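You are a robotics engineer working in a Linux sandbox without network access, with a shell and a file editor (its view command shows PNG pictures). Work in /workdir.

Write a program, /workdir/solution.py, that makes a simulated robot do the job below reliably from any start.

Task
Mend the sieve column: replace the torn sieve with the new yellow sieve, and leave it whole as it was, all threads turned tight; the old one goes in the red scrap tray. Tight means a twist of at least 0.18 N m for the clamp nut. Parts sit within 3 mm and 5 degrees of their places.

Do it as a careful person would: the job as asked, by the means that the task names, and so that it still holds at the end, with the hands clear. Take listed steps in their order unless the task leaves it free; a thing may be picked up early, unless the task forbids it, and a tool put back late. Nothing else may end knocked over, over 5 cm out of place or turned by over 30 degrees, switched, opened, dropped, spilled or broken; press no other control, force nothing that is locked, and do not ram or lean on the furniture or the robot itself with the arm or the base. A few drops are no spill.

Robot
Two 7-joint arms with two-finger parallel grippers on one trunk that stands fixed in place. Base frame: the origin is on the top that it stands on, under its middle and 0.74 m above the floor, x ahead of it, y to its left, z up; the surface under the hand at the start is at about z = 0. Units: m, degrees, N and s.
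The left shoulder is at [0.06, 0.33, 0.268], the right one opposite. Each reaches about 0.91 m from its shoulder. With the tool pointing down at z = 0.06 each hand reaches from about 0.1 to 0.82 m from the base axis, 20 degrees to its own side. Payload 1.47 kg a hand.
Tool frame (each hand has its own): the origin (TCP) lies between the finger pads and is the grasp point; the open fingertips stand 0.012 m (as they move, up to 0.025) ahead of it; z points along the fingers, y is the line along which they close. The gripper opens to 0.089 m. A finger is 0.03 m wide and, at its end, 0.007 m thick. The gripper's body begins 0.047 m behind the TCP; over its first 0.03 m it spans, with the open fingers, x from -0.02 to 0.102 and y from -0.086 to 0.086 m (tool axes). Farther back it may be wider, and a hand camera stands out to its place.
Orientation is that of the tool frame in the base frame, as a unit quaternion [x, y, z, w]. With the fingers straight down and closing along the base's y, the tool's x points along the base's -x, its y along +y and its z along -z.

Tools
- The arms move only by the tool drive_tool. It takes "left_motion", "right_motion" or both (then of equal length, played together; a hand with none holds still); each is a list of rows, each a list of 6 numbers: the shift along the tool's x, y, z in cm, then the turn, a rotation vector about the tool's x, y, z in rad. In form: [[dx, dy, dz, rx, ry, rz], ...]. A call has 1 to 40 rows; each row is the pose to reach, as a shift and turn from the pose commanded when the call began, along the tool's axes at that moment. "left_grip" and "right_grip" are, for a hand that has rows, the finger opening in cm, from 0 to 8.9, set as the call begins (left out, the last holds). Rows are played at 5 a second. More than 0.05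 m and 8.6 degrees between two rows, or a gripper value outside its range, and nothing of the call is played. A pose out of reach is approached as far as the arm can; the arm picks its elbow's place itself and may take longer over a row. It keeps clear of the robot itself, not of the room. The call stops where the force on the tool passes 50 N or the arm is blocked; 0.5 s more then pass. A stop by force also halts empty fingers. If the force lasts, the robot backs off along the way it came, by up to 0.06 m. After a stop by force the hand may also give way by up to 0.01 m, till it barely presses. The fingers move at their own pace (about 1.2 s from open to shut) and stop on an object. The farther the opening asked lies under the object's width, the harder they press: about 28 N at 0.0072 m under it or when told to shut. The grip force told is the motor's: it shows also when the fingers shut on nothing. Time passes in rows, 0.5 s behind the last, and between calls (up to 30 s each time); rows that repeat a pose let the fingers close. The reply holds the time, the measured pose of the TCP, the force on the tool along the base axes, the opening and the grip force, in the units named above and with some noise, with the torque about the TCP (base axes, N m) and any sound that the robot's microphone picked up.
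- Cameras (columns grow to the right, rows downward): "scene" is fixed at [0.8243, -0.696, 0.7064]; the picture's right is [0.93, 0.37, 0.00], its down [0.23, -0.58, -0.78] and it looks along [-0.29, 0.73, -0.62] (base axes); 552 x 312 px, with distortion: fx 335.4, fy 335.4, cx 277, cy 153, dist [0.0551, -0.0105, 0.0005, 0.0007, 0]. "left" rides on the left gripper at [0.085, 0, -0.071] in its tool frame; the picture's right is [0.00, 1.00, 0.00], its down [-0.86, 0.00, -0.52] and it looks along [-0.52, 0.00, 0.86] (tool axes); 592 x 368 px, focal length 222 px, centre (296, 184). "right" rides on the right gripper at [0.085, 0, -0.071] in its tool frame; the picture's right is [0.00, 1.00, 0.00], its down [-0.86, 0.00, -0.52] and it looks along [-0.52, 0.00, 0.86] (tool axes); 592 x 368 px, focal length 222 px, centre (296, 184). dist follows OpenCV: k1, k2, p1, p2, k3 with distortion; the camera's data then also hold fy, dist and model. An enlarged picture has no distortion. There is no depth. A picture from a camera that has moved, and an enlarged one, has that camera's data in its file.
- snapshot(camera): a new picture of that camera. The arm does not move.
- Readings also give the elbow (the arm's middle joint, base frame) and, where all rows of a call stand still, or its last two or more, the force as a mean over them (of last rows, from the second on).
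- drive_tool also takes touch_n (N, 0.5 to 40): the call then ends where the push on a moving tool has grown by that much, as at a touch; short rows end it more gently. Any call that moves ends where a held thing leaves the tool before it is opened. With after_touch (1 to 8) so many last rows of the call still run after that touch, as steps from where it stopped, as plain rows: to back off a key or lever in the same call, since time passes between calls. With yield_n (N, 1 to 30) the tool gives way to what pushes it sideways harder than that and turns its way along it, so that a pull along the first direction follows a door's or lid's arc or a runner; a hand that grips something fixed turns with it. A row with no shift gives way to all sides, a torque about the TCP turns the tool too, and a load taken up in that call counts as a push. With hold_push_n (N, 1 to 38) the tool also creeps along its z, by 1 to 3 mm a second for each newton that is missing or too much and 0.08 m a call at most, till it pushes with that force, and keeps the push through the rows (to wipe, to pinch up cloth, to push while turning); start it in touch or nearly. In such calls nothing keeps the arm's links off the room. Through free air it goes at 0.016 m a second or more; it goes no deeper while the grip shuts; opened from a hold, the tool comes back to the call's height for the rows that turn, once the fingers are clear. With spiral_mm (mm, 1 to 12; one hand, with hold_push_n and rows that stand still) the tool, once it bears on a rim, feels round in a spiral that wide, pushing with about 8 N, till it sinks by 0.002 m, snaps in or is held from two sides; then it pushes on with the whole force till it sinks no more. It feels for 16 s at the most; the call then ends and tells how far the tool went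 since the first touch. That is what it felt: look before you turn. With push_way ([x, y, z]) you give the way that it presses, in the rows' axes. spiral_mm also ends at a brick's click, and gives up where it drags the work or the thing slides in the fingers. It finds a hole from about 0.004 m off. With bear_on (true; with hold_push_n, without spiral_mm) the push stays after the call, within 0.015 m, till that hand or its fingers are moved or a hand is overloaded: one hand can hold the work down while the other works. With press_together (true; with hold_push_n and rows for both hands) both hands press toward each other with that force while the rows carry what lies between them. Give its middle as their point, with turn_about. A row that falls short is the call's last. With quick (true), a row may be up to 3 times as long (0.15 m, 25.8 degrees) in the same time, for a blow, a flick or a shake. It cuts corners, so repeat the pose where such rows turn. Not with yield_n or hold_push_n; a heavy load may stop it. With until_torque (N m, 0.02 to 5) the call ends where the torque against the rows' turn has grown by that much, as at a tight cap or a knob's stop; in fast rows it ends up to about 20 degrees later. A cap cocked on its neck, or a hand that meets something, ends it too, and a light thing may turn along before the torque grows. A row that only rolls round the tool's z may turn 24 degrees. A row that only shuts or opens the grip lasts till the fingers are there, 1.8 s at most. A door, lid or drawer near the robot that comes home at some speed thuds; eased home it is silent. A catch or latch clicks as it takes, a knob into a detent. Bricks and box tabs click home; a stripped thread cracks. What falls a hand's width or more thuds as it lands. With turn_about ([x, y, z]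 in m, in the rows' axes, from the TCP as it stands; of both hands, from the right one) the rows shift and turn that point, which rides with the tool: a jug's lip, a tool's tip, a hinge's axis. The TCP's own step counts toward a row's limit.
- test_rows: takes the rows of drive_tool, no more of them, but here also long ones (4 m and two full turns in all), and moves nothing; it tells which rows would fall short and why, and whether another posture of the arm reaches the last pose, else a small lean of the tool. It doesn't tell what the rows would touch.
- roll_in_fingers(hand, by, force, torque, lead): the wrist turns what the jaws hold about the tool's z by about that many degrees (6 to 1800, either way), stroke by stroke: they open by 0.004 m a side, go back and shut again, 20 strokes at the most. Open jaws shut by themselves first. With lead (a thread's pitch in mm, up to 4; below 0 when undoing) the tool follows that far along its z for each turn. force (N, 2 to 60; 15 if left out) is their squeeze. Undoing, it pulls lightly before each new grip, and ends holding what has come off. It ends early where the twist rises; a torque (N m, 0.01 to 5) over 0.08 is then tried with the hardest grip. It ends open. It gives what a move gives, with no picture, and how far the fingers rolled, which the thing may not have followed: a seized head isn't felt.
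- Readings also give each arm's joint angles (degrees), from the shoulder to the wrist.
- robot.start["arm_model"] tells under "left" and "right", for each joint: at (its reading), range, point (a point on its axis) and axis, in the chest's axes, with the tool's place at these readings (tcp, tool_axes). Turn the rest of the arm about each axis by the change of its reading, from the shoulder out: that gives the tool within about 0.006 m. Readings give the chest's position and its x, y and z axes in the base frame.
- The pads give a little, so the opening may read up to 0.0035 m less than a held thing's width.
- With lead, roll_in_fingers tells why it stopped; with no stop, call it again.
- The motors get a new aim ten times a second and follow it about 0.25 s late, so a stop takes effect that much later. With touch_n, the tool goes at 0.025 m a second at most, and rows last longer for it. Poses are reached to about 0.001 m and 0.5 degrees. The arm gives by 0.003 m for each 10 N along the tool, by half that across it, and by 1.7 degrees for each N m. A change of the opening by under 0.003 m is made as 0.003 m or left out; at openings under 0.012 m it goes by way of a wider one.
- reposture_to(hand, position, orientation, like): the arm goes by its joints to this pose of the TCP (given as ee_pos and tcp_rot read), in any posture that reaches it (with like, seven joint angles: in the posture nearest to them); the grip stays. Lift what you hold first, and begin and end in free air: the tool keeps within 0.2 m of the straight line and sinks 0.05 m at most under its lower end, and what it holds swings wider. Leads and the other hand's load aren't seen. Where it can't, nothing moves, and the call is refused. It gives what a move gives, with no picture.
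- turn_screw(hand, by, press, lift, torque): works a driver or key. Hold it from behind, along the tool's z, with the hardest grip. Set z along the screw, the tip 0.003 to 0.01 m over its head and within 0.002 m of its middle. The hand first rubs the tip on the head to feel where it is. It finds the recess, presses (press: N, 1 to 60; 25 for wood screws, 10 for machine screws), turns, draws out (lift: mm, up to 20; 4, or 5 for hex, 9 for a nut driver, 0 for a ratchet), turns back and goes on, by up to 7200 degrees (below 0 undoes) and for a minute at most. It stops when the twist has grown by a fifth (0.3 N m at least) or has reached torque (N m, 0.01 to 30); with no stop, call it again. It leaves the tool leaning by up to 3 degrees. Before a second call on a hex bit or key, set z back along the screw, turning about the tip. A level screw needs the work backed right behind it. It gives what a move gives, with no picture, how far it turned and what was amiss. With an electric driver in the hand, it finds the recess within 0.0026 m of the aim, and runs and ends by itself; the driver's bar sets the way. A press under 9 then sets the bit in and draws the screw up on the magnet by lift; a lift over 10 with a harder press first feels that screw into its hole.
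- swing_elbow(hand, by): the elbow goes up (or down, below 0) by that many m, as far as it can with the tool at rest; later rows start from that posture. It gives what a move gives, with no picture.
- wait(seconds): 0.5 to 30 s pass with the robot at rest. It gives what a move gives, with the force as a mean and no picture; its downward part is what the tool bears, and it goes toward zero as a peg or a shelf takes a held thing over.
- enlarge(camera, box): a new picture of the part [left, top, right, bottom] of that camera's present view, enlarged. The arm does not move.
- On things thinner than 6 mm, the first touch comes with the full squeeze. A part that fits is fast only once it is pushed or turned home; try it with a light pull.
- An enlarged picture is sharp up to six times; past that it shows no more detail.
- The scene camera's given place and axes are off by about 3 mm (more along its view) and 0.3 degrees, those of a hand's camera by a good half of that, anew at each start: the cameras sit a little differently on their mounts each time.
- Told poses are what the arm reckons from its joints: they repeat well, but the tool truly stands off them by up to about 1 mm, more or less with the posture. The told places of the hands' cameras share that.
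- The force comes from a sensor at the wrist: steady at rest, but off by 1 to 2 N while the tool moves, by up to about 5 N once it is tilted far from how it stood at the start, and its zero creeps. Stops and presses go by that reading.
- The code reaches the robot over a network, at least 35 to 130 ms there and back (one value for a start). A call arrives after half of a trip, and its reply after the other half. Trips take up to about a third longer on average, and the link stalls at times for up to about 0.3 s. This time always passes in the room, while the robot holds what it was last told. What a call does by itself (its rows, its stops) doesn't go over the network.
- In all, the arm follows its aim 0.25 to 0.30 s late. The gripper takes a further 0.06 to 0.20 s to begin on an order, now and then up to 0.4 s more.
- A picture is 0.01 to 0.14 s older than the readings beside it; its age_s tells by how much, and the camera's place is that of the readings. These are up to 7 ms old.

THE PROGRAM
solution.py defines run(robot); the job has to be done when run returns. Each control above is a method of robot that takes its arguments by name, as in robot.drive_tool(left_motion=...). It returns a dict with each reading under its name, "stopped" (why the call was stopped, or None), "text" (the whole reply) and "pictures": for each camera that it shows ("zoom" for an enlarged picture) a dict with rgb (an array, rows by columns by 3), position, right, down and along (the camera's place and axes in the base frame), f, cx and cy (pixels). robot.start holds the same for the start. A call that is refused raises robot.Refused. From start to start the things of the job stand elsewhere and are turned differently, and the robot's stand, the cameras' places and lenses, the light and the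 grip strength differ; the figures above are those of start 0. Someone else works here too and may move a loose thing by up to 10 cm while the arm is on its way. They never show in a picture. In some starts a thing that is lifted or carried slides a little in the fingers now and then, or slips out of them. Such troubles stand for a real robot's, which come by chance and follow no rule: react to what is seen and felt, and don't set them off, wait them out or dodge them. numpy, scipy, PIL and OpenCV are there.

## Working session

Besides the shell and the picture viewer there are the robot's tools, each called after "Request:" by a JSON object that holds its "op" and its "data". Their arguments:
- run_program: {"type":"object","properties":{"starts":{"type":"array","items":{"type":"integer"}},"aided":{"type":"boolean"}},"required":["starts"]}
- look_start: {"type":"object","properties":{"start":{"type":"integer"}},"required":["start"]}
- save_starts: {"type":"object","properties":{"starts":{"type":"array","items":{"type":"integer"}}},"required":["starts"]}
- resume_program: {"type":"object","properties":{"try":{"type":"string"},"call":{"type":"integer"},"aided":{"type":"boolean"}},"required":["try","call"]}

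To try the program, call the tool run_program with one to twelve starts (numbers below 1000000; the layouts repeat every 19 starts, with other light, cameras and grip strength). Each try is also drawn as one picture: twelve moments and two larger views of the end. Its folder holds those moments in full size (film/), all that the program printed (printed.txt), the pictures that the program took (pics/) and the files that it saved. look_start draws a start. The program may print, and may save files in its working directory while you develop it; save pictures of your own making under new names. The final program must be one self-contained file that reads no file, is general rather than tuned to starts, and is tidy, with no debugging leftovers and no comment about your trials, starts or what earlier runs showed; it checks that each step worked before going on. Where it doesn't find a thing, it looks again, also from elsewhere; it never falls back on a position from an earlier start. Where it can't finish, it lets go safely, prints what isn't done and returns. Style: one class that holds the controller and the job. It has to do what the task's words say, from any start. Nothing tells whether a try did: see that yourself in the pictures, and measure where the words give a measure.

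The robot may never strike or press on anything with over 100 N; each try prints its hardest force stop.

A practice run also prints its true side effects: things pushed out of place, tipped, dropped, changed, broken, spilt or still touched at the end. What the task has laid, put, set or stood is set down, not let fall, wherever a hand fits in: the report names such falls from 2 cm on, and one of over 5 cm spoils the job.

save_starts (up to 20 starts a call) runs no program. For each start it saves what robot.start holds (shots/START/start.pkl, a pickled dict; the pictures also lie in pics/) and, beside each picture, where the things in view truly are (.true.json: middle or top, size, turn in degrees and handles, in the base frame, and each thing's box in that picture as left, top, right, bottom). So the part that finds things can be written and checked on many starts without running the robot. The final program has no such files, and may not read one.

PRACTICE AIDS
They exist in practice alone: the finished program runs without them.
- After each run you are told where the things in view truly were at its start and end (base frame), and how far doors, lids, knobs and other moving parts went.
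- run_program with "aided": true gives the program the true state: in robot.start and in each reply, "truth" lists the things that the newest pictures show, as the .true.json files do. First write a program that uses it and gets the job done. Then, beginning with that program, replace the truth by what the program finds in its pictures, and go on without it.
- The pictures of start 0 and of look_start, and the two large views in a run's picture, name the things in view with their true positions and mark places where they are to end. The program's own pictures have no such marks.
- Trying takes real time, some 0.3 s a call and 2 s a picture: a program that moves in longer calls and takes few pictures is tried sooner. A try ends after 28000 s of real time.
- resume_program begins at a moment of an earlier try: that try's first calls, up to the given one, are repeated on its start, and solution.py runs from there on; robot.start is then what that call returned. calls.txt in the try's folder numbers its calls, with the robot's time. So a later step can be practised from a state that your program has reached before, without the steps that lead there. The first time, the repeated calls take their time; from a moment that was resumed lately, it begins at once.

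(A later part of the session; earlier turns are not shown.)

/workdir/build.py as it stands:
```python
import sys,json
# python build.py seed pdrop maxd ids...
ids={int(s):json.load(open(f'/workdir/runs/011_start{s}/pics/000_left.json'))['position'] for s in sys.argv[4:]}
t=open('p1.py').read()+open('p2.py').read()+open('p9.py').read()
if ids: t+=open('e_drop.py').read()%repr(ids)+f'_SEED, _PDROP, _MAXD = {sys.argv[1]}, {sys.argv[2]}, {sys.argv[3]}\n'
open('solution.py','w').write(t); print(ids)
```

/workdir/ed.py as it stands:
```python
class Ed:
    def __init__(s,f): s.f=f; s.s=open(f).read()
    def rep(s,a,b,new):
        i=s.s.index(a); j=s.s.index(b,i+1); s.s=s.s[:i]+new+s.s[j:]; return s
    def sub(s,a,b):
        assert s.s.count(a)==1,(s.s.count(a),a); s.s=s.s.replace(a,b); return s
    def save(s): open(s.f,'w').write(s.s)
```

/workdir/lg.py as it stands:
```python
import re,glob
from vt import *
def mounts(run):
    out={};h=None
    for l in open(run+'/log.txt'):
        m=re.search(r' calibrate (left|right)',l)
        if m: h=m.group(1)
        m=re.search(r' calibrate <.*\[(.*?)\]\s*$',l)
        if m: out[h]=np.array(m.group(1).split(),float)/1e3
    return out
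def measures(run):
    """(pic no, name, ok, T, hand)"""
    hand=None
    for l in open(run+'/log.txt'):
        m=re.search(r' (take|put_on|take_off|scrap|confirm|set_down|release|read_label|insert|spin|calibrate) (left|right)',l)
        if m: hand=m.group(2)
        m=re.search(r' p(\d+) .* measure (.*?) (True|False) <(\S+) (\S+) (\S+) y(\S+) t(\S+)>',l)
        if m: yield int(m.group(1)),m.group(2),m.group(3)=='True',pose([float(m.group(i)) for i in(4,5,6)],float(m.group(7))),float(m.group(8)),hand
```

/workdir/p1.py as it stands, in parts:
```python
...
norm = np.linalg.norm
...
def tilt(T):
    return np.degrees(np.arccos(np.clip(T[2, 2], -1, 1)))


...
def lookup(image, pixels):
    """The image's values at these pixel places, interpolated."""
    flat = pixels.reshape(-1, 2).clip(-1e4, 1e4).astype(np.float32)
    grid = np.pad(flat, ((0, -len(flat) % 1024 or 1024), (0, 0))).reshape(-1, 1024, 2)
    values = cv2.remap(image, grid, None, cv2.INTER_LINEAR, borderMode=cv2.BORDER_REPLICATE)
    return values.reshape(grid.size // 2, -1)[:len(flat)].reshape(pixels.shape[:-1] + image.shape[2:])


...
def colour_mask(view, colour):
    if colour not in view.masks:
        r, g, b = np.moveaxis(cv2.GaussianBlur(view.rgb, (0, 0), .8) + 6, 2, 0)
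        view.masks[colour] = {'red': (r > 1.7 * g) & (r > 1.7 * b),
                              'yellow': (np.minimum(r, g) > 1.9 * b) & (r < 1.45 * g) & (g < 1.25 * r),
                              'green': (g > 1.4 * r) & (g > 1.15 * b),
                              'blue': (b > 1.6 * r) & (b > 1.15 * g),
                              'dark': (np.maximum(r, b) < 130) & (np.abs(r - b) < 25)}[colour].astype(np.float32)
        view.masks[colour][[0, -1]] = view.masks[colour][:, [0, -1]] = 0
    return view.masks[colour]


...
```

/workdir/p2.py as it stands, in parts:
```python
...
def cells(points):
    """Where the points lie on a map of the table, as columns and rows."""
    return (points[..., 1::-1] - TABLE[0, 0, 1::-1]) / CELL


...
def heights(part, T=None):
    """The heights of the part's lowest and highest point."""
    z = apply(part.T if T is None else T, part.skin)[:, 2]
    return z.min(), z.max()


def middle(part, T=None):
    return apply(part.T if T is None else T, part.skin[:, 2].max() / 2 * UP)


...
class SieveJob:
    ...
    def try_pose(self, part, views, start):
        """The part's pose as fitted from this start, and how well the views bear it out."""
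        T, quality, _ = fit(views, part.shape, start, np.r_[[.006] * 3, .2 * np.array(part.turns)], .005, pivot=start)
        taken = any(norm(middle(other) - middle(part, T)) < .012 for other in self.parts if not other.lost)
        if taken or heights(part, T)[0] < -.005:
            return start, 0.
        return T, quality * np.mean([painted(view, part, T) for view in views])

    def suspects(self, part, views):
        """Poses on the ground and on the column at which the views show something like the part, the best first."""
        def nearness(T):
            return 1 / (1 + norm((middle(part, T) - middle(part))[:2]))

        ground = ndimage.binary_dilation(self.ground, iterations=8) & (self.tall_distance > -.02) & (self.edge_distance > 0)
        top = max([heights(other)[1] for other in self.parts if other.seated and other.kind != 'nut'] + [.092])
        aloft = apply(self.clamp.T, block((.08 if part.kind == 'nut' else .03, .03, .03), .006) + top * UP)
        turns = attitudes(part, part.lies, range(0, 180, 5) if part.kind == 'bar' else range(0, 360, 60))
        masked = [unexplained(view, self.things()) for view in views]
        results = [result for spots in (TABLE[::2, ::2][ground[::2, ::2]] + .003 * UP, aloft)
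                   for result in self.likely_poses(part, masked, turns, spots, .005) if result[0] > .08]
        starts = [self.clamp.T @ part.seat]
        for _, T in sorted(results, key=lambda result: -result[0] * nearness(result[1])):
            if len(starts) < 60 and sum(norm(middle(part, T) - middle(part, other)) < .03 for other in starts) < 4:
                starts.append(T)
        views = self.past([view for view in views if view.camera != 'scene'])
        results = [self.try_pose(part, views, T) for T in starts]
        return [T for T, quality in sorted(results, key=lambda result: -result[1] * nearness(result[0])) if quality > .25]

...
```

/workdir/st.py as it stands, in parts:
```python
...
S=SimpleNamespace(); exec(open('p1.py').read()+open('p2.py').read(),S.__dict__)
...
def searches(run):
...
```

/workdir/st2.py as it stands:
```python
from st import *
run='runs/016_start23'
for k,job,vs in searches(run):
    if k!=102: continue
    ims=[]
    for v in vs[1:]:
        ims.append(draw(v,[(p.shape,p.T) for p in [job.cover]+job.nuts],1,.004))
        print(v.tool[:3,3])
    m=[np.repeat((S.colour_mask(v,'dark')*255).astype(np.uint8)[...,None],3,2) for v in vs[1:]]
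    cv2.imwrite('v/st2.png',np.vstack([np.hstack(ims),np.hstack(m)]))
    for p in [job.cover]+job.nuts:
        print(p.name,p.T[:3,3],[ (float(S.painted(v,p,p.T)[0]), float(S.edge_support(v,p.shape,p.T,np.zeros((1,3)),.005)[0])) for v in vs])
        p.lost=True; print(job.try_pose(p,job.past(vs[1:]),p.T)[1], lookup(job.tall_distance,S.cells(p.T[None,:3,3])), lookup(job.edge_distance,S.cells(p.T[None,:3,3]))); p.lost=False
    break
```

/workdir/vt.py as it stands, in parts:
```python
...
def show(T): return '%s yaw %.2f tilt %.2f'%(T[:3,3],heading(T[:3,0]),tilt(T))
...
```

```bash
cd /workdir && python - <<'E'
from ed import Ed
e=Ed('p1.py')
e.sub("""'dark': (np.maximum(r, b) < 130) & (np.abs(r - b) < 25)}[colour].astype(np.float32)""",
"""'dark': (g < max(130, .85 * np.median(g))) & (np.abs(r - b) < 15 + .1 * g)
                              }[colour].astype(np.float32)""")
e.save()
e=Ed('p2.py')
e.sub("""        if taken or heights(part, T)[0] < -.005:""","""        if taken or heights(part, T)[0] < -.03 * min(norm((view.T - T)[:3, 3]) for view in views):""")
e.save()
E
python st2.py; (python st.py 016 19 21 22 26 > s1.txt 2>&1 & python st.py 016 23 28 30 20 > s2.txt 2>&1; wait); cat s1.txt s2.txt
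```

```text
[ 0.516  -0.1295  0.2704]
[ 0.5152 -0.1292  0.271 ]
[ 0.5154 -0.1291  0.271 ]
sieve cover [0.5928 0.0328 0.0011] [(1.0, 0.5889288783073425), (1.0, 0.5441506505012512), (0.6529017686843872, 0.35878607630729675), (1.0, 0.5084373354911804)]
0.66046387 [0.2131] [0.1314]
clamp nut [ 0.6393 -0.1242  0.0003] [(0.6407819390296936, 0.3083289861679077), (1.0, 0.5445644855499268), (1.0, 0.8503839373588562), (1.0, 0.731360673904419)]
0.8058968 [0.2776] [0.0729]
clamp nut [ 0.4953  0.0323 -0.0002] [(0.6386021375656128, 0.358451247215271), (0.3562709391117096, 0.1227170005440712), (1.0, 0.5451052784919739), (0.5943080186843872, 0.6485716104507446)]
0.54759234 [0.1159] [0.1899]
19 66 bar r0 q0.89/0.37 27s | nut r0 q0.88/0.43 14s | nut r0 q0.83/0.43 14s
19 78 bar r0 q0.59/0.39 27s | nut r0 q0.66/0.42 14s | nut r0 q0.71/0.42 15s
19 89 bar r0 q0.87/0.54 27s | nut r0 q0.86/0.55 14s
21 84 bar r0 q0.79/0.45 27s | nut r0 q0.89/0.62 14s | nut r0 q0.91/0.62 14s
22 52 
22 64 yellow  r0 q0.50/0.00 7s
22 142 torn  r0 q0.49/0.00 9s | bar r0 q0.72/0.35 27s | nut r0 q0.88/0.66 12s
26 123 red  rNone q0.00/0.88 10s | nut r0 q0.94/0.67 14s
23 69 nut r0 q0.81/0.62 14s | nut r2 q0.78/0.62 14s
23 102 red  r0 q0.70/0.00 12s |  cover rNone q0.00/0.38 11s | nut r1 q0.64/0.74 13s | nut r1 q0.54/0.74 13s
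23 175 yellow  r1 q0.31/0.25 7s | nut r0 q0.82/0.57 14s | nut r0 q0.68/0.57 15s
28 78  cover r0 q0.89/0.45 14s | bar r0 q0.83/0.57 30s | nut r0 q0.96/0.55 14s | nut r0 q0.71/0.55 14s
28 89  cover r0 q0.88/0.38 13s | bar r0 q0.83/0.59 28s | nut r0 q0.96/0.56 14s | nut r0 q0.70/0.56 14s
28 99  cover r0 q0.67/0.37 12s | bar r0 q0.82/0.54 28s | nut r0 q0.84/0.39 14s | nut r0 q0.84/0.39 14s
30 111 
30 122 
20 33 
20 45 
20 57 
```

```bash
cd /workdir && cat > st2.py <<'E'
from st import *
run='runs/016_start23'
for k,job,vs in searches(run):
    if k!=102: continue
    p=job.cover; T0=p.T; p.lost=True
    tp=job.try_pose
    def tp2(part,views,start):
        r=tp(part,views,start); d=norm(S.middle(p,start)-S.middle(p,T0))
        if d<.04: print(d,show(start),show(r[0]),r[1])
        return r
    job.try_pose=tp2
    lp=job.likely_poses
    def lp2(*a):
        r=lp(*a); print([(round(float(s),2),round(1e3*norm(S.middle(p,T)-S.middle(p,T0))),round(tilt(T))) for s,T in r[:15]]); return r
    job.likely_poses=lp2
    print(lookup(job.ground.astype(np.float32),S.cells(T0[None,:3,3])))
    job.suspects(p,vs)
    break
E
python st2.py
```

```text
[1.]
[(0.73, 12, 141), (0.73, 10, 180), (0.64, 17, 141), (0.62, 19, 141), (0.59, 10, 0), (0.5, 28, 141), (0.49, 13, 141), (0.48, 15, 141), (0.46, 19, 141), (0.38, 28, 141), (0.37, 24, 141), (0.35, 668, 141), (0.35, 673, 141), (0.34, 445, 141), (0.33, 185, 180)]
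[(0.33, 230, 0), (0.3, 281, 141), (0.29, 283, 141), (0.25, 282, 141), (0.22, 260, 141), (0.21, 234, 180), (0.2, 228, 141), (0.19, 256, 141)]
0.0121630029733662 [0.5844 0.0177 0.0284] yaw -120.00 tilt 141.00 [0.5844 0.0177 0.0284] yaw -120.00 tilt 141.00 0.0
0.010202450685986474 [0.588 0.024 0.026] yaw 180.00 tilt 180.00 [0.588 0.024 0.026] yaw 180.00 tilt 180.00 0.0
0.01699231124156183 [0.5836 0.0177 0.0284] yaw -60.00 tilt 141.00 [0.5836 0.0177 0.0284] yaw -60.00 tilt 141.00 0.0
0.018781337580963346 [0.5808 0.016  0.0284] yaw 180.00 tilt 141.00 [0.5808 0.016  0.0284] yaw 180.00 tilt 141.00 0.0
```

```bash
cd /workdir && python - <<'E'
from ed import Ed
e=Ed('p2.py')
e.sub("""            if len(starts) < 60 and sum(norm(middle(part, T) - middle(part, other)) < .03 for other in starts) < 4:
                starts.append(T)
""","""            alike = sum(norm(middle(part, T) - middle(part, other)) < .03 and abs(tilt(T) - tilt(other)) < 9 for other in starts)
            if len(starts) < 70 and alike < (4 if part.kind == 'bar' else 2):
                starts.append(T)
""")
e.save()
E
python st2.py; (python st.py 016 19 22 26 > s1.txt 2>&1 & python st.py 016 23 > s2.txt 2>&1; wait); cat s1.txt s2.txt; python build.py 0 0 0
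```

```text
[1.]
[(0.73, 12, 141), (0.73, 10, 180), (0.64, 17, 141), (0.62, 19, 141), (0.59, 10, 0), (0.5, 28, 141), (0.49, 13, 141), (0.48, 15, 141), (0.46, 19, 141), (0.38, 28, 141), (0.37, 24, 141), (0.35, 668, 141), (0.35, 673, 141), (0.34, 445, 141), (0.33, 185, 180)]
[(0.33, 230, 0), (0.3, 281, 141), (0.29, 283, 141), (0.25, 282, 141), (0.22, 260, 141), (0.21, 234, 180), (0.2, 228, 141), (0.19, 256, 141)]
0.0121630029733662 [0.5844 0.0177 0.0284] yaw -120.00 tilt 141.00 [0.5844 0.0177 0.0284] yaw -120.00 tilt 141.00 0.0
0.010202450685986474 [0.588 0.024 0.026] yaw 180.00 tilt 180.00 [0.588 0.024 0.026] yaw 180.00 tilt 180.00 0.0
0.01699231124156183 [0.5836 0.0177 0.0284] yaw -60.00 tilt 141.00 [0.5836 0.0177 0.0284] yaw -60.00 tilt 141.00 0.0
0.009554580053565548 [0.596 0.024 0.003] yaw 0.00 tilt 0.00 [ 0.5937  0.0334 -0.0036] yaw 0.01 tilt 5.01 0.6721718
0.026804663773305648 [0.572 0.016 0.026] yaw 180.00 tilt 180.00 [0.5789 0.0215 0.0209] yaw 178.78 tilt 153.50 0.19765265
0.022664730309447167 [0.572 0.024 0.003] yaw 0.00 tilt 0.00 [ 0.5736  0.0256 -0.0009] yaw 0.23 tilt 9.84 0.17403696
19 66 bar r0 q0.89/0.37 31s | nut r0 q0.88/0.43 16s | nut r0 q0.83/0.43 15s
19 78 bar r0 q0.59/0.39 28s | nut r0 q0.66/0.42 14s | nut r0 q0.71/0.42 14s
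19 89 bar r0 q0.87/0.55 25s | nut r0 q0.86/0.55 12s
22 52 
22 64 yellow  r0 q0.50/0.00 7s
22 142 torn  r0 q0.49/0.00 9s | bar r0 q0.72/0.35 28s | nut r0 q0.88/0.66 13s
26 123 red  rNone q0.00/0.88 9s | nut r0 q0.94/0.67 14s
23 69 nut r0 q0.81/0.51 16s | nut r0 q0.80/0.51 16s
23 102 red  r0 q0.70/0.00 13s |  cover r0 q0.66/0.38 13s | nut r0 q0.64/0.47 15s | nut r0 q0.54/0.47 14s
23 175 yellow  r0 q0.31/0.25 6s | nut r0 q0.82/0.57 14s | nut r0 q0.69/0.57 15s
{}
```

```bash
cd /workdir; cp p1.py p1_v3.py; cp p2.py p2_v3.py
```

```text
(no output)
```

Request:
{"op": "run_program", "data": {"starts": [31,32,33,34,35,36,37,38,39,40,41,42], "aided": true}}

```text
start 31: the program ran to its end; ended at 983 s after 594 calls; force stops 0; side effects: none; picture: runs/020_start31/film.png
truly, at the start (base frame, m): sieve clamp middle [0.493, -0.094, 0.091], turned 131.0 degrees; white fines pan middle [0.493, -0.094, 0.029], turned 131.0 degrees; blue sieve middle [0.493, -0.094, 0.053], turned 131.0 degrees; green sieve middle [0.493, -0.094, 0.077], turned 131.0 degrees; yellow sieve middle [0.545, 0.228, 0.021], turned 90.0 degrees; red sieve middle [0.493, -0.094, 0.125], turned 131.0 degrees; sieve cover middle [0.493, -0.094, 0.146], turned 131.0 degrees; clamp bar middle [0.493, -0.094, 0.164], turned 131.0 degrees; clamp nut middle [0.537, -0.144, 0.179], turned 131.0 degrees; clamp nut middle [0.449, -0.045, 0.179], turned 131.0 degrees; torn sieve middle [0.493, -0.094, 0.101], turned 131.0 degrees; red scrap tray top [0.519, -0.348, 0.004], turned 90.0 degrees; leaflet middle [0.25, -0.061, 0.133], turned 89.0 degrees; drying pan middle [0.31, -0.365, 0.012], turned -79.0 degrees
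truly, at the end (base frame, m): sieve clamp middle [0.493, -0.094, 0.091], turned 132.0 degrees; white fines pan middle [0.494, -0.095, 0.029], turned 132.0 degrees; blue sieve middle [0.494, -0.095, 0.053], turned 132.0 degrees; green sieve middle [0.494, -0.095, 0.077], turned 132.0 degrees; yellow sieve middle [0.494, -0.095, 0.101], turned 132.0 degrees; red sieve middle [0.494, -0.095, 0.125], turned 131.0 degrees; sieve cover middle [0.493, -0.095, 0.146], turned 134.0 degrees; clamp bar middle [0.494, -0.094, 0.164], turned 132.0 degrees; clamp nut middle [0.537, -0.144, 0.179], turned -122.0 degrees; clamp nut middle [0.449, -0.045, 0.179], turned -111.0 degrees; torn sieve middle [0.517, -0.351, 0.019], turned 103.0 degrees; red scrap tray top [0.519, -0.348, 0.004], turned 90.0 degrees; drying pan middle [0.31, -0.365, 0.012], turned -79.0 degrees; support block middle [0.169, -0.525, 0.015], turned 178.0 degrees; red scrap tray middle [0.519, -0.348, 0.015], turned 90.0 degrees; sieve board middle [0.507, 0.264, 0.007], turned 90.0 degrees

start 32: the program ran to its end; ended at 954 s after 562 calls; force stops 0; side effects: none; picture: runs/020_start32/film.png
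truly, at the start (base frame, m): sieve clamp middle [0.475, -0.151, 0.091], turned 139.0 degrees; white fines pan middle [0.475, -0.151, 0.029], turned 139.0 degrees; blue sieve middle [0.475, -0.151, 0.053], turned 139.0 degrees; green sieve middle [0.475, -0.151, 0.077], turned 139.0 degrees; yellow sieve middle [0.54, 0.196, 0.021], turned 89.0 degrees; red sieve middle [0.475, -0.151, 0.125], turned 139.0 degrees; sieve cover middle [0.475, -0.151, 0.146], turned 139.0 degrees; clamp bar middle [0.475, -0.151, 0.164], turned 139.0 degrees; clamp nut middle [0.525, -0.195, 0.179], turned 139.0 degrees; clamp nut middle [0.426, -0.107, 0.179], turned 139.0 degrees; torn sieve middle [0.475, -0.151, 0.101], turned 139.0 degrees; red scrap tray top [0.52, -0.389, 0.004], turned 117.0 degrees; leaflet middle [0.239, -0.112, 0.133], turned 88.0 degrees; sieve board middle [0.503, 0.233, 0.007], turned 89.0 degrees; drying pan middle [0.31, -0.415, 0.012], turned -79.0 degrees; red scrap tray middle [0.52, -0.389, 0.015], turned 117.0 degrees
truly, at the end (base frame, m): sieve clamp middle [0.475, -0.151, 0.091], turned 139.0 degrees; white fines pan middle [0.475, -0.151, 0.029], turned 139.0 degrees; blue sieve middle [0.475, -0.151, 0.053], turned 139.0 degrees; green sieve middle [0.475, -0.151, 0.077], turned 139.0 degrees; yellow sieve middle [0.475, -0.152, 0.101], turned 138.0 degrees; red sieve middle [0.474, -0.152, 0.125], turned 138.0 degrees; sieve cover middle [0.474, -0.152, 0.146], turned 139.0 degrees; clamp bar middle [0.474, -0.151, 0.164], turned 139.0 degrees; clamp nut middle [0.524, -0.195, 0.179], turned -106.0 degrees; clamp nut middle [0.425, -0.108, 0.179], turned -92.0 degrees; torn sieve middle [0.518, -0.386, 0.019], turned 105.0 degrees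; red scrap tray top [0.52, -0.389, 0.004], turned 117.0 degrees; drying pan middle [0.31, -0.415, 0.012], turned -79.0 degrees; red scrap tray middle [0.52, -0.389, 0.015], turned 117.0 degrees; support block middle [0.169, -0.575, 0.015], turned 178.0 degrees; leaflet middle [0.239, -0.112, 0.133], turned 88.0 degrees

start 33: the program ran to its end; ended at 951 s after 575 calls; force stops 0; side effects: none; picture: runs/020_start33/film.png
truly, at the start (base frame, m): sieve clamp middle [0.55, -0.108, 0.091], turned 87.0 degrees; white fines pan middle [0.55, -0.108, 0.029], turned 87.0 degrees; blue sieve middle [0.55, -0.108, 0.053], turned 87.0 degrees; green sieve middle [0.55, -0.108, 0.077], turned 87.0 degrees; yellow sieve middle [0.543, 0.306, 0.021], turned 87.0 degrees; red sieve middle [0.55, -0.108, 0.125], turned 87.0 degrees; sieve cover middle [0.55, -0.108, 0.146], turned 87.0 degrees; clamp bar middle [0.55, -0.108, 0.164], turned 87.0 degrees; clamp nut middle [0.546, -0.174, 0.179], turned 87.0 degrees; clamp nut middle [0.553, -0.042, 0.179], turned 87.0 degrees; torn sieve middle [0.55, -0.108, 0.101], turned 87.0 degrees; red scrap tray top [0.548, -0.309, 0.004], turned 98.0 degrees; leaflet middle [0.22, -0.011, 0.133], turned 86.0 degrees; drying pan middle [0.31, -0.315, 0.012], turned -79.0 degrees; red scrap tray middle [0.548, -0.309, 0.015], turned 98.0 degrees; sieve board middle [0.507, 0.344, 0.007], turned 87.0 degrees
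truly, at the end (base frame, m): sieve clamp middle [0.546, -0.107, 0.091], turned 89.0 degrees; white fines pan middle [0.546, -0.107, 0.029], turned 89.0 degrees; blue sieve middle [0.546, -0.107, 0.053], turned 89.0 degrees; green sieve middle [0.546, -0.107, 0.077], turned 89.0 degrees; yellow sieve middle [0.547, -0.107, 0.101], turned 89.0 degrees; red sieve middle [0.547, -0.107, 0.125], turned 92.0 degrees; sieve cover middle [0.546, -0.107, 0.146], turned 90.0 degrees; clamp bar middle [0.547, -0.107, 0.164], turned 89.0 degrees; clamp nut middle [0.545, -0.173, 0.179], turned -150.0 degrees; clamp nut middle [0.547, -0.041, 0.179], turned -161.0 degrees; torn sieve middle [0.55, -0.307, 0.019], turned 68.0 degrees; red scrap tray top [0.548, -0.309, 0.004], turned 98.0 degrees; drying pan middle [0.31, -0.315, 0.012], turned -79.0 degrees; support block middle [0.169, -0.475, 0.015], turned 178.0 degrees; sieve board middle [0.507, 0.344, 0.007], turned 87.0 degrees; red scrap tray middle [0.548, -0.309, 0.015], turned 98.0 degrees

start 34: the program ran to its end; ended at 956 s after 565 calls; force stops 0; side effects: none; picture: runs/020_start34/film.png
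truly, at the start (base frame, m): sieve clamp middle [0.507, -0.131, 0.091], turned 134.0 degrees; white fines pan middle [0.506, -0.131, 0.029], turned 134.0 degrees; blue sieve middle [0.506, -0.131, 0.053], turned 134.0 degrees; green sieve middle [0.506, -0.131, 0.077], turned 134.0 degrees; yellow sieve middle [0.552, 0.26, 0.021], turned 92.0 degrees; red sieve middle [0.506, -0.131, 0.125], turned 134.0 degrees; sieve cover middle [0.506, -0.131, 0.146], turned 134.0 degrees; clamp bar middle [0.507, -0.131, 0.164], turned 134.0 degrees; clamp nut middle [0.553, -0.178, 0.179], turned 134.0 degrees; clamp nut middle [0.46, -0.084, 0.179], turned 134.0 degrees; torn sieve middle [0.506, -0.131, 0.101], turned 134.0 degrees; red scrap tray top [0.536, -0.344, 0.004], turned 69.0 degrees; leaflet middle [0.219, -0.058, 0.133], turned 83.0 degrees; drying pan middle [0.31, -0.365, 0.012], turned -79.0 degrees; red scrap tray middle [0.536, -0.344, 0.015], turned 69.0 degrees
truly, at the end (base frame, m): sieve clamp middle [0.504, -0.132, 0.091], turned 135.0 degrees; white fines pan middle [0.504, -0.132, 0.029], turned 135.0 degrees; blue sieve middle [0.504, -0.132, 0.053], turned 135.0 degrees; green sieve middle [0.504, -0.132, 0.077], turned 135.0 degrees; yellow sieve middle [0.504, -0.132, 0.101], turned 135.0 degrees; red sieve middle [0.505, -0.132, 0.125], turned 135.0 degrees; sieve cover middle [0.505, -0.133, 0.146], turned 135.0 degrees; clamp bar middle [0.505, -0.132, 0.164], turned 135.0 degrees; clamp nut middle [0.551, -0.179, 0.179], turned -99.0 degrees; clamp nut middle [0.458, -0.086, 0.179], turned -177.0 degrees; torn sieve middle [0.531, -0.345, 0.019], turned 113.0 degrees; red scrap tray top [0.536, -0.344, 0.004], turned 69.0 degrees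; drying pan middle [0.31, -0.365, 0.012], turned -79.0 degrees; support block middle [0.169, -0.525, 0.015], turned 178.0 degrees; red scrap tray middle [0.536, -0.344, 0.015], turned 69.0 degrees; sieve board middle [0.512, 0.295, 0.007], turned 92.0 degrees

start 35: the program ran to its end; ended at 929 s after 549 calls; force stops 0; side effects: none; picture: runs/020_start35/film.png
truly, at the start (base frame, m): sieve clamp middle [0.507, -0.04, 0.091], turned 46.0 degrees; white fines pan middle [0.507, -0.04, 0.029], turned 46.0 degrees; blue sieve middle [0.507, -0.04, 0.053], turned 46.0 degrees; green sieve middle [0.507, -0.04, 0.077], turned 46.0 degrees; yellow sieve middle [0.538, 0.302, 0.021], turned 90.0 degrees; red sieve middle [0.507, -0.04, 0.125], turned 46.0 degrees; sieve cover middle [0.507, -0.04, 0.146], turned 46.0 degrees; clamp bar middle [0.507, -0.04, 0.164], turned 46.0 degrees; clamp nut middle [0.461, -0.087, 0.179], turned 46.0 degrees; clamp nut middle [0.553, 0.007, 0.179], turned 46.0 degrees; torn sieve middle [0.507, -0.04, 0.101], turned 46.0 degrees; red scrap tray top [0.521, -0.277, 0.004], turned 90.0 degrees; leaflet middle [0.245, -0.019, 0.133], turned 85.0 degrees; drying pan middle [0.31, -0.315, 0.012], turned -79.0 degrees
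truly, at the end (base frame, m): sieve clamp middle [0.507, -0.04, 0.091], turned 46.0 degrees; white fines pan middle [0.507, -0.04, 0.029], turned 46.0 degrees; blue sieve middle [0.507, -0.04, 0.053], turned 46.0 degrees; green sieve middle [0.507, -0.04, 0.077], turned 46.0 degrees; yellow sieve middle [0.508, -0.04, 0.101], turned 45.0 degrees; red sieve middle [0.507, -0.039, 0.125], turned 46.0 degrees; sieve cover middle [0.507, -0.04, 0.146], turned 31.0 degrees; clamp bar middle [0.508, -0.04, 0.164], turned 46.0 degrees; clamp nut middle [0.461, -0.087, 0.179], turned 120.0 degrees; clamp nut middle [0.553, 0.007, 0.179], turned 143.0 degrees; torn sieve middle [0.522, -0.276, 0.019], turned 16.0 degrees; red scrap tray top [0.521, -0.277, 0.004], turned 90.0 degrees; drying pan middle [0.31, -0.315, 0.012], turned -79.0 degrees; support block middle [0.17, -0.475, 0.015], turned 178.0 degrees; sieve board middle [0.499, 0.337, 0.007], turned 90.0 degrees; red scrap tray middle [0.521, -0.277, 0.015], turned 90.0 degrees

start 36: the program ran to its end; ended at 855 s after 535 calls; force stops 0; side effects: none; picture: runs/020_start36/film.png
truly, at the start (base frame, m): sieve clamp middle [0.488, 0.056, 0.091], turned 75.0 degrees; white fines pan middle [0.488, 0.056, 0.029], turned 75.0 degrees; blue sieve middle [0.488, 0.056, 0.053], turned 75.0 degrees; green sieve middle [0.488, 0.056, 0.077], turned 75.0 degrees; yellow sieve middle [0.559, 0.402, 0.021], turned 85.0 degrees; red sieve middle [0.488, 0.056, 0.125], turned 75.0 degrees; sieve cover middle [0.488, 0.056, 0.146], turned 75.0 degrees; clamp bar middle [0.488, 0.056, 0.164], turned 75.0 degrees; clamp nut middle [0.471, -0.008, 0.179], turned 75.0 degrees; clamp nut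 middle [0.505, 0.12, 0.179], turned 75.0 degrees; torn sieve middle [0.488, 0.056, 0.101], turned 75.0 degrees; red scrap tray top [0.52, -0.203, 0.004], turned 114.0 degrees; leaflet middle [0.227, 0.108, 0.133], turned 92.0 degrees; drying pan middle [0.31, -0.215, 0.012], turned -79.0 degrees; red scrap tray middle [0.52, -0.203, 0.015], turned 114.0 degrees
truly, at the end (base frame, m): sieve clamp middle [0.488, 0.057, 0.091], turned 76.0 degrees; white fines pan middle [0.488, 0.056, 0.029], turned 76.0 degrees; blue sieve middle [0.488, 0.056, 0.053], turned 76.0 degrees; green sieve middle [0.488, 0.056, 0.077], turned 76.0 degrees; yellow sieve middle [0.487, 0.056, 0.101], turned 74.0 degrees; red sieve middle [0.487, 0.057, 0.125], turned 76.0 degrees; sieve cover middle [0.488, 0.057, 0.146], turned 76.0 degrees; clamp bar middle [0.488, 0.057, 0.164], turned 76.0 degrees; clamp nut middle [0.472, -0.007, 0.179], turned -176.0 degrees; clamp nut middle [0.504, 0.12, 0.179], turned -162.0 degrees; torn sieve middle [0.519, -0.2, 0.019], turned 56.0 degrees; red scrap tray top [0.52, -0.203, 0.004], turned 114.0 degrees; support block middle [0.169, -0.375, 0.015], turned 178.0 degrees; sieve board middle [0.524, 0.442, 0.007], turned 85.0 degrees; drying pan middle [0.31, -0.215, 0.012], turned -79.0 degrees; leaflet middle [0.227, 0.108, 0.133], turned 92.0 degrees

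start 37: the program ran to its end; ended at 1030 s after 585 calls; force stops 0; side effects: none; picture: runs/020_start37/film.png
truly, at the start (base frame, m): sieve clamp middle [0.502, -0.038, 0.091], turned 43.0 degrees; white fines pan middle [0.502, -0.038, 0.029], turned 43.0 degrees; blue sieve middle [0.502, -0.038, 0.053], turned 43.0 degrees; green sieve middle [0.502, -0.038, 0.077], turned 43.0 degrees; yellow sieve middle [0.481, 0.267, 0.021], turned 96.0 degrees; red sieve middle [0.502, -0.038, 0.125], turned 43.0 degrees; sieve cover middle [0.502, -0.038, 0.146], turned 43.0 degrees; clamp bar middle [0.502, -0.038, 0.164], turned 43.0 degrees; clamp nut middle [0.454, -0.083, 0.179], turned 43.0 degrees; clamp nut middle [0.55, 0.007, 0.179], turned 43.0 degrees; torn sieve middle [0.502, -0.038, 0.101], turned 43.0 degrees; red scrap tray top [0.458, -0.315, 0.004], turned 74.0 degrees; leaflet middle [0.198, -0.042, 0.133], turned 90.0 degrees; red scrap tray middle [0.458, -0.315, 0.015], turned 74.0 degrees; drying pan middle [0.26, -0.365, 0.012], turned -79.0 degrees
truly, at the end (base frame, m): sieve clamp middle [0.502, -0.038, 0.091], turned 43.0 degrees; white fines pan middle [0.502, -0.038, 0.029], turned 43.0 degrees; blue sieve middle [0.502, -0.038, 0.053], turned 43.0 degrees; green sieve middle [0.502, -0.038, 0.077], turned 43.0 degrees; yellow sieve middle [0.502, -0.037, 0.101], turned 44.0 degrees; red sieve middle [0.502, -0.037, 0.125], turned 43.0 degrees; sieve cover middle [0.502, -0.037, 0.146], turned 28.0 degrees; clamp bar middle [0.502, -0.038, 0.164], turned 43.0 degrees; clamp nut middle [0.454, -0.083, 0.179], turned 94.0 degrees; clamp nut middle [0.55, 0.007, 0.179], turned 160.0 degrees; torn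 sieve middle [0.461, -0.308, 0.019], turned 14.0 degrees; red scrap tray top [0.458, -0.315, 0.004], turned 74.0 degrees; drying pan middle [0.26, -0.365, 0.012], turned -79.0 degrees; red scrap tray middle [0.458, -0.315, 0.015], turned 74.0 degrees; sieve board middle [0.439, 0.298, 0.007], turned 96.0 degrees; support block middle [0.119, -0.525, 0.015], turned 178.0 degrees

start 38: the program ran to its end; ended at 950 s after 574 calls; force stops 1, the hardest at 103 N; side effects: none; picture: runs/020_start38/film.png
truly, at the start (base frame, m): sieve clamp middle [0.599, -0.101, 0.091], turned 65.0 degrees; white fines pan middle [0.599, -0.101, 0.029], turned 65.0 degrees; blue sieve middle [0.599, -0.101, 0.053], turned 65.0 degrees; green sieve middle [0.599, -0.101, 0.077], turned 65.0 degrees; yellow sieve middle [0.55, 0.29, 0.021], turned 85.0 degrees; red sieve middle [0.599, -0.101, 0.125], turned 65.0 degrees; sieve cover middle [0.599, -0.101, 0.146], turned 65.0 degrees; clamp bar middle [0.599, -0.101, 0.164], turned 65.0 degrees; clamp nut middle [0.571, -0.161, 0.179], turned 65.0 degrees; clamp nut middle [0.626, -0.041, 0.179], turned 65.0 degrees; torn sieve middle [0.599, -0.101, 0.101], turned 65.0 degrees; red scrap tray top [0.547, -0.3, 0.004], turned 95.0 degrees; leaflet middle [0.23, -0.013, 0.133], turned 95.0 degrees; drying pan middle [0.31, -0.315, 0.012], turned -79.0 degrees; red scrap tray middle [0.547, -0.3, 0.015], turned 95.0 degrees
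truly, at the end (base frame, m): sieve clamp middle [0.601, -0.107, 0.091], turned 68.0 degrees; white fines pan middle [0.601, -0.107, 0.029], turned 66.0 degrees; blue sieve middle [0.602, -0.107, 0.053], turned 66.0 degrees; green sieve middle [0.602, -0.107, 0.077], turned 66.0 degrees; yellow sieve middle [0.601, -0.107, 0.101], turned 69.0 degrees; red sieve middle [0.6, -0.107, 0.125], turned 68.0 degrees; sieve cover middle [0.6, -0.107, 0.146], turned 68.0 degrees; clamp bar middle [0.601, -0.106, 0.164], turned 68.0 degrees; clamp nut middle [0.576, -0.168, 0.179], turned -176.0 degrees; clamp nut middle [0.626, -0.046, 0.179], turned -171.0 degrees; torn sieve middle [0.545, -0.304, 0.019], turned 50.0 degrees; red scrap tray top [0.547, -0.3, 0.004], turned 95.0 degrees; drying pan middle [0.31, -0.315, 0.012], turned -79.0 degrees; support block middle [0.169, -0.475, 0.015], turned 178.0 degrees; sieve board middle [0.515, 0.329, 0.007], turned 85.0 degrees; red scrap tray middle [0.547, -0.3, 0.015], turned 95.0 degrees

start 39: the program ran to its end; ended at 902 s after 556 calls; force stops 0; side effects: none; picture: runs/020_start39/film.png
truly, at the start (base frame, m): sieve clamp middle [0.535, 0.098, 0.091], turned 138.0 degrees; white fines pan middle [0.535, 0.098, 0.029], turned 138.0 degrees; blue sieve middle [0.535, 0.098, 0.053], turned 138.0 degrees; green sieve middle [0.535, 0.098, 0.077], turned 138.0 degrees; yellow sieve middle [0.508, 0.324, 0.021], turned 90.0 degrees; red sieve middle [0.535, 0.098, 0.125], turned 138.0 degrees; sieve cover middle [0.535, 0.098, 0.146], turned 138.0 degrees; clamp bar middle [0.535, 0.098, 0.164], turned 138.0 degrees; clamp nut middle [0.584, 0.053, 0.179], turned 138.0 degrees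; clamp nut middle [0.486, 0.142, 0.179], turned 138.0 degrees; torn sieve middle [0.535, 0.098, 0.101], turned 138.0 degrees; red scrap tray top [0.493, -0.278, 0.004], turned 85.0 degrees; leaflet middle [0.21, 0.023, 0.133], turned 97.0 degrees; drying pan middle [0.26, -0.265, 0.012], turned -79.0 degrees; red scrap tray middle [0.493, -0.278, 0.015], turned 85.0 degrees
truly, at the end (base frame, m): sieve clamp middle [0.535, 0.097, 0.091], turned 138.0 degrees; white fines pan middle [0.535, 0.097, 0.029], turned 139.0 degrees; blue sieve middle [0.535, 0.097, 0.053], turned 139.0 degrees; green sieve middle [0.535, 0.097, 0.077], turned 139.0 degrees; yellow sieve middle [0.536, 0.096, 0.101], turned 138.0 degrees; red sieve middle [0.536, 0.097, 0.125], turned 138.0 degrees; sieve cover middle [0.536, 0.096, 0.146], turned 139.0 degrees; clamp bar middle [0.535, 0.097, 0.164], turned 138.0 degrees; clamp nut middle [0.584, 0.053, 0.179], turned -21.0 degrees; clamp nut middle [0.485, 0.141, 0.179], turned -101.0 degrees; torn sieve middle [0.488, -0.274, 0.019], turned 100.0 degrees; red scrap tray top [0.493, -0.278, 0.004], turned 85.0 degrees; sieve board middle [0.47, 0.36, 0.007], turned 90.0 degrees; drying pan middle [0.26, -0.265, 0.012], turned -79.0 degrees; support block middle [0.119, -0.425, 0.015], turned 178.0 degrees; red scrap tray middle [0.493, -0.278, 0.015], turned 85.0 degrees

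start 40: the program ran to its end; ended at 896 s after 530 calls; force stops 0; side effects: none; picture: runs/020_start40/film.png
truly, at the start (base frame, m): sieve clamp middle [0.511, -0.116, 0.091], turned 35.0 degrees; white fines pan middle [0.511, -0.116, 0.029], turned 35.0 degrees; blue sieve middle [0.511, -0.116, 0.053], turned 35.0 degrees; green sieve middle [0.511, -0.116, 0.077], turned 35.0 degrees; yellow sieve middle [0.476, 0.295, 0.021], turned 91.0 degrees; red sieve middle [0.511, -0.116, 0.125], turned 35.0 degrees; sieve cover middle [0.511, -0.116, 0.146], turned 35.0 degrees; clamp bar middle [0.511, -0.116, 0.164], turned 35.0 degrees; clamp nut middle [0.458, -0.154, 0.179], turned 35.0 degrees; clamp nut middle [0.565, -0.078, 0.179], turned 35.0 degrees; torn sieve middle [0.511, -0.116, 0.101], turned 35.0 degrees; red scrap tray top [0.486, -0.31, 0.004], turned 74.0 degrees; leaflet middle [0.187, -0.02, 0.133], turned 94.0 degrees; drying pan middle [0.26, -0.315, 0.012], turned -79.0 degrees; red scrap tray middle [0.486, -0.31, 0.015], turned 74.0 degrees; sieve board middle [0.437, 0.33, 0.007], turned 91.0 degrees
truly, at the end (base frame, m): sieve clamp middle [0.511, -0.116, 0.091], turned 36.0 degrees; white fines pan middle [0.512, -0.116, 0.029], turned 36.0 degrees; blue sieve middle [0.512, -0.116, 0.053], turned 36.0 degrees; green sieve middle [0.512, -0.116, 0.077], turned 36.0 degrees; yellow sieve middle [0.512, -0.117, 0.101], turned 36.0 degrees; red sieve middle [0.512, -0.116, 0.125], turned 36.0 degrees; sieve cover middle [0.512, -0.116, 0.146], turned 36.0 degrees; clamp bar middle [0.512, -0.116, 0.164], turned 36.0 degrees; clamp nut middle [0.458, -0.155, 0.179], turned 153.0 degrees; clamp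 nut middle [0.565, -0.078, 0.179], turned 156.0 degrees; torn sieve middle [0.488, -0.308, 0.019], turned 15.0 degrees; red scrap tray top [0.486, -0.31, 0.004], turned 74.0 degrees; drying pan middle [0.26, -0.315, 0.012], turned -79.0 degrees; sieve board middle [0.437, 0.33, 0.007], turned 91.0 degrees; red scrap tray middle [0.486, -0.31, 0.015], turned 74.0 degrees; support block middle [0.119, -0.475, 0.015], turned 178.0 degrees

start 41: the program ran to its end; ended at 993 s after 601 calls; force stops 0; side effects: none; picture: runs/020_start41/film.png
truly, at the start (base frame, m): sieve clamp middle [0.488, 0.15, 0.091], turned 148.0 degrees; white fines pan middle [0.488, 0.15, 0.029], turned 148.0 degrees; blue sieve middle [0.488, 0.15, 0.053], turned 148.0 degrees; green sieve middle [0.488, 0.15, 0.077], turned 148.0 degrees; yellow sieve middle [0.485, 0.357, 0.021], turned 88.0 degrees; red sieve middle [0.488, 0.15, 0.125], turned 148.0 degrees; sieve cover middle [0.488, 0.15, 0.146], turned 148.0 degrees; clamp bar middle [0.488, 0.15, 0.164], turned 148.0 degrees; clamp nut middle [0.544, 0.114, 0.179], turned 148.0 degrees; clamp nut middle [0.433, 0.185, 0.179], turned 148.0 degrees; torn sieve middle [0.488, 0.15, 0.101], turned 148.0 degrees; red scrap tray top [0.501, -0.218, 0.004], turned 110.0 degrees; red scrap tray middle [0.501, -0.218, 0.015], turned 110.0 degrees; sieve board middle [0.448, 0.394, 0.007], turned 88.0 degrees; drying pan middle [0.26, -0.265, 0.012], turned -79.0 degrees; leaflet middle [0.174, 0.059, 0.133], turned 90.0 degrees
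truly, at the end (base frame, m): sieve clamp middle [0.488, 0.149, 0.091], turned 148.0 degrees; white fines pan middle [0.488, 0.149, 0.029], turned 148.0 degrees; blue sieve middle [0.488, 0.149, 0.053], turned 148.0 degrees; green sieve middle [0.488, 0.149, 0.077], turned 148.0 degrees; yellow sieve middle [0.488, 0.148, 0.101], turned 147.0 degrees; red sieve middle [0.488, 0.148, 0.125], turned 148.0 degrees; sieve cover middle [0.487, 0.148, 0.146], turned 148.0 degrees; clamp bar middle [0.488, 0.149, 0.164], turned 148.0 degrees; clamp nut middle [0.544, 0.114, 0.179], turned -90.0 degrees; clamp nut middle [0.432, 0.184, 0.179], turned -90.0 degrees; torn sieve middle [0.494, -0.215, 0.019], turned 116.0 degrees; red scrap tray top [0.501, -0.218, 0.004], turned 110.0 degrees; sieve board middle [0.448, 0.394, 0.007], turned 88.0 degrees; drying pan middle [0.26, -0.265, 0.012], turned -79.0 degrees; support block middle [0.12, -0.425, 0.015], turned 178.0 degrees; red scrap tray middle [0.501, -0.218, 0.015], turned 110.0 degrees

start 42: the program ran to its end; ended at 904 s after 561 calls; force stops 0; side effects: none; picture: runs/020_start42/film.png
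truly, at the start (base frame, m): sieve clamp middle [0.517, -0.131, 0.091], turned 107.0 degrees; white fines pan middle [0.517, -0.131, 0.029], turned 107.0 degrees; blue sieve middle [0.517, -0.131, 0.053], turned 107.0 degrees; green sieve middle [0.517, -0.131, 0.077], turned 107.0 degrees; yellow sieve middle [0.559, 0.186, 0.021], turned 81.0 degrees; red sieve middle [0.517, -0.131, 0.125], turned 107.0 degrees; sieve cover middle [0.517, -0.131, 0.146], turned 107.0 degrees; clamp bar middle [0.517, -0.131, 0.164], turned 107.0 degrees; clamp nut middle [0.536, -0.194, 0.179], turned 107.0 degrees; clamp nut middle [0.497, -0.068, 0.179], turned 107.0 degrees; torn sieve middle [0.517, -0.131, 0.101], turned 107.0 degrees; red scrap tray top [0.529, -0.386, 0.004], turned 97.0 degrees; leaflet middle [0.246, -0.129, 0.133], turned 84.0 degrees; drying pan middle [0.31, -0.415, 0.012], turned -79.0 degrees; sieve board middle [0.528, 0.228, 0.007], turned 81.0 degrees; red scrap tray middle [0.529, -0.386, 0.015], turned 97.0 degrees
truly, at the end (base frame, m): sieve clamp middle [0.516, -0.131, 0.091], turned 107.0 degrees; white fines pan middle [0.516, -0.131, 0.029], turned 107.0 degrees; blue sieve middle [0.517, -0.131, 0.053], turned 107.0 degrees; green sieve middle [0.517, -0.131, 0.077], turned 107.0 degrees; yellow sieve middle [0.517, -0.131, 0.101], turned 107.0 degrees; red sieve middle [0.516, -0.13, 0.125], turned 107.0 degrees; sieve cover middle [0.516, -0.13, 0.146], turned 107.0 degrees; clamp bar middle [0.516, -0.131, 0.164], turned 107.0 degrees; clamp nut middle [0.536, -0.194, 0.179], turned -139.0 degrees; clamp nut middle [0.497, -0.068, 0.179], turned -131.0 degrees; torn sieve middle [0.528, -0.389, 0.019], turned 83.0 degrees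; red scrap tray top [0.529, -0.386, 0.004], turned 97.0 degrees; drying pan middle [0.31, -0.415, 0.012], turned -79.0 degrees; red scrap tray middle [0.529, -0.386, 0.015], turned 97.0 degrees; support block middle [0.169, -0.575, 0.015], turned 178.0 degrees; leaflet middle [0.246, -0.129, 0.133], turned 84.0 degrees
```

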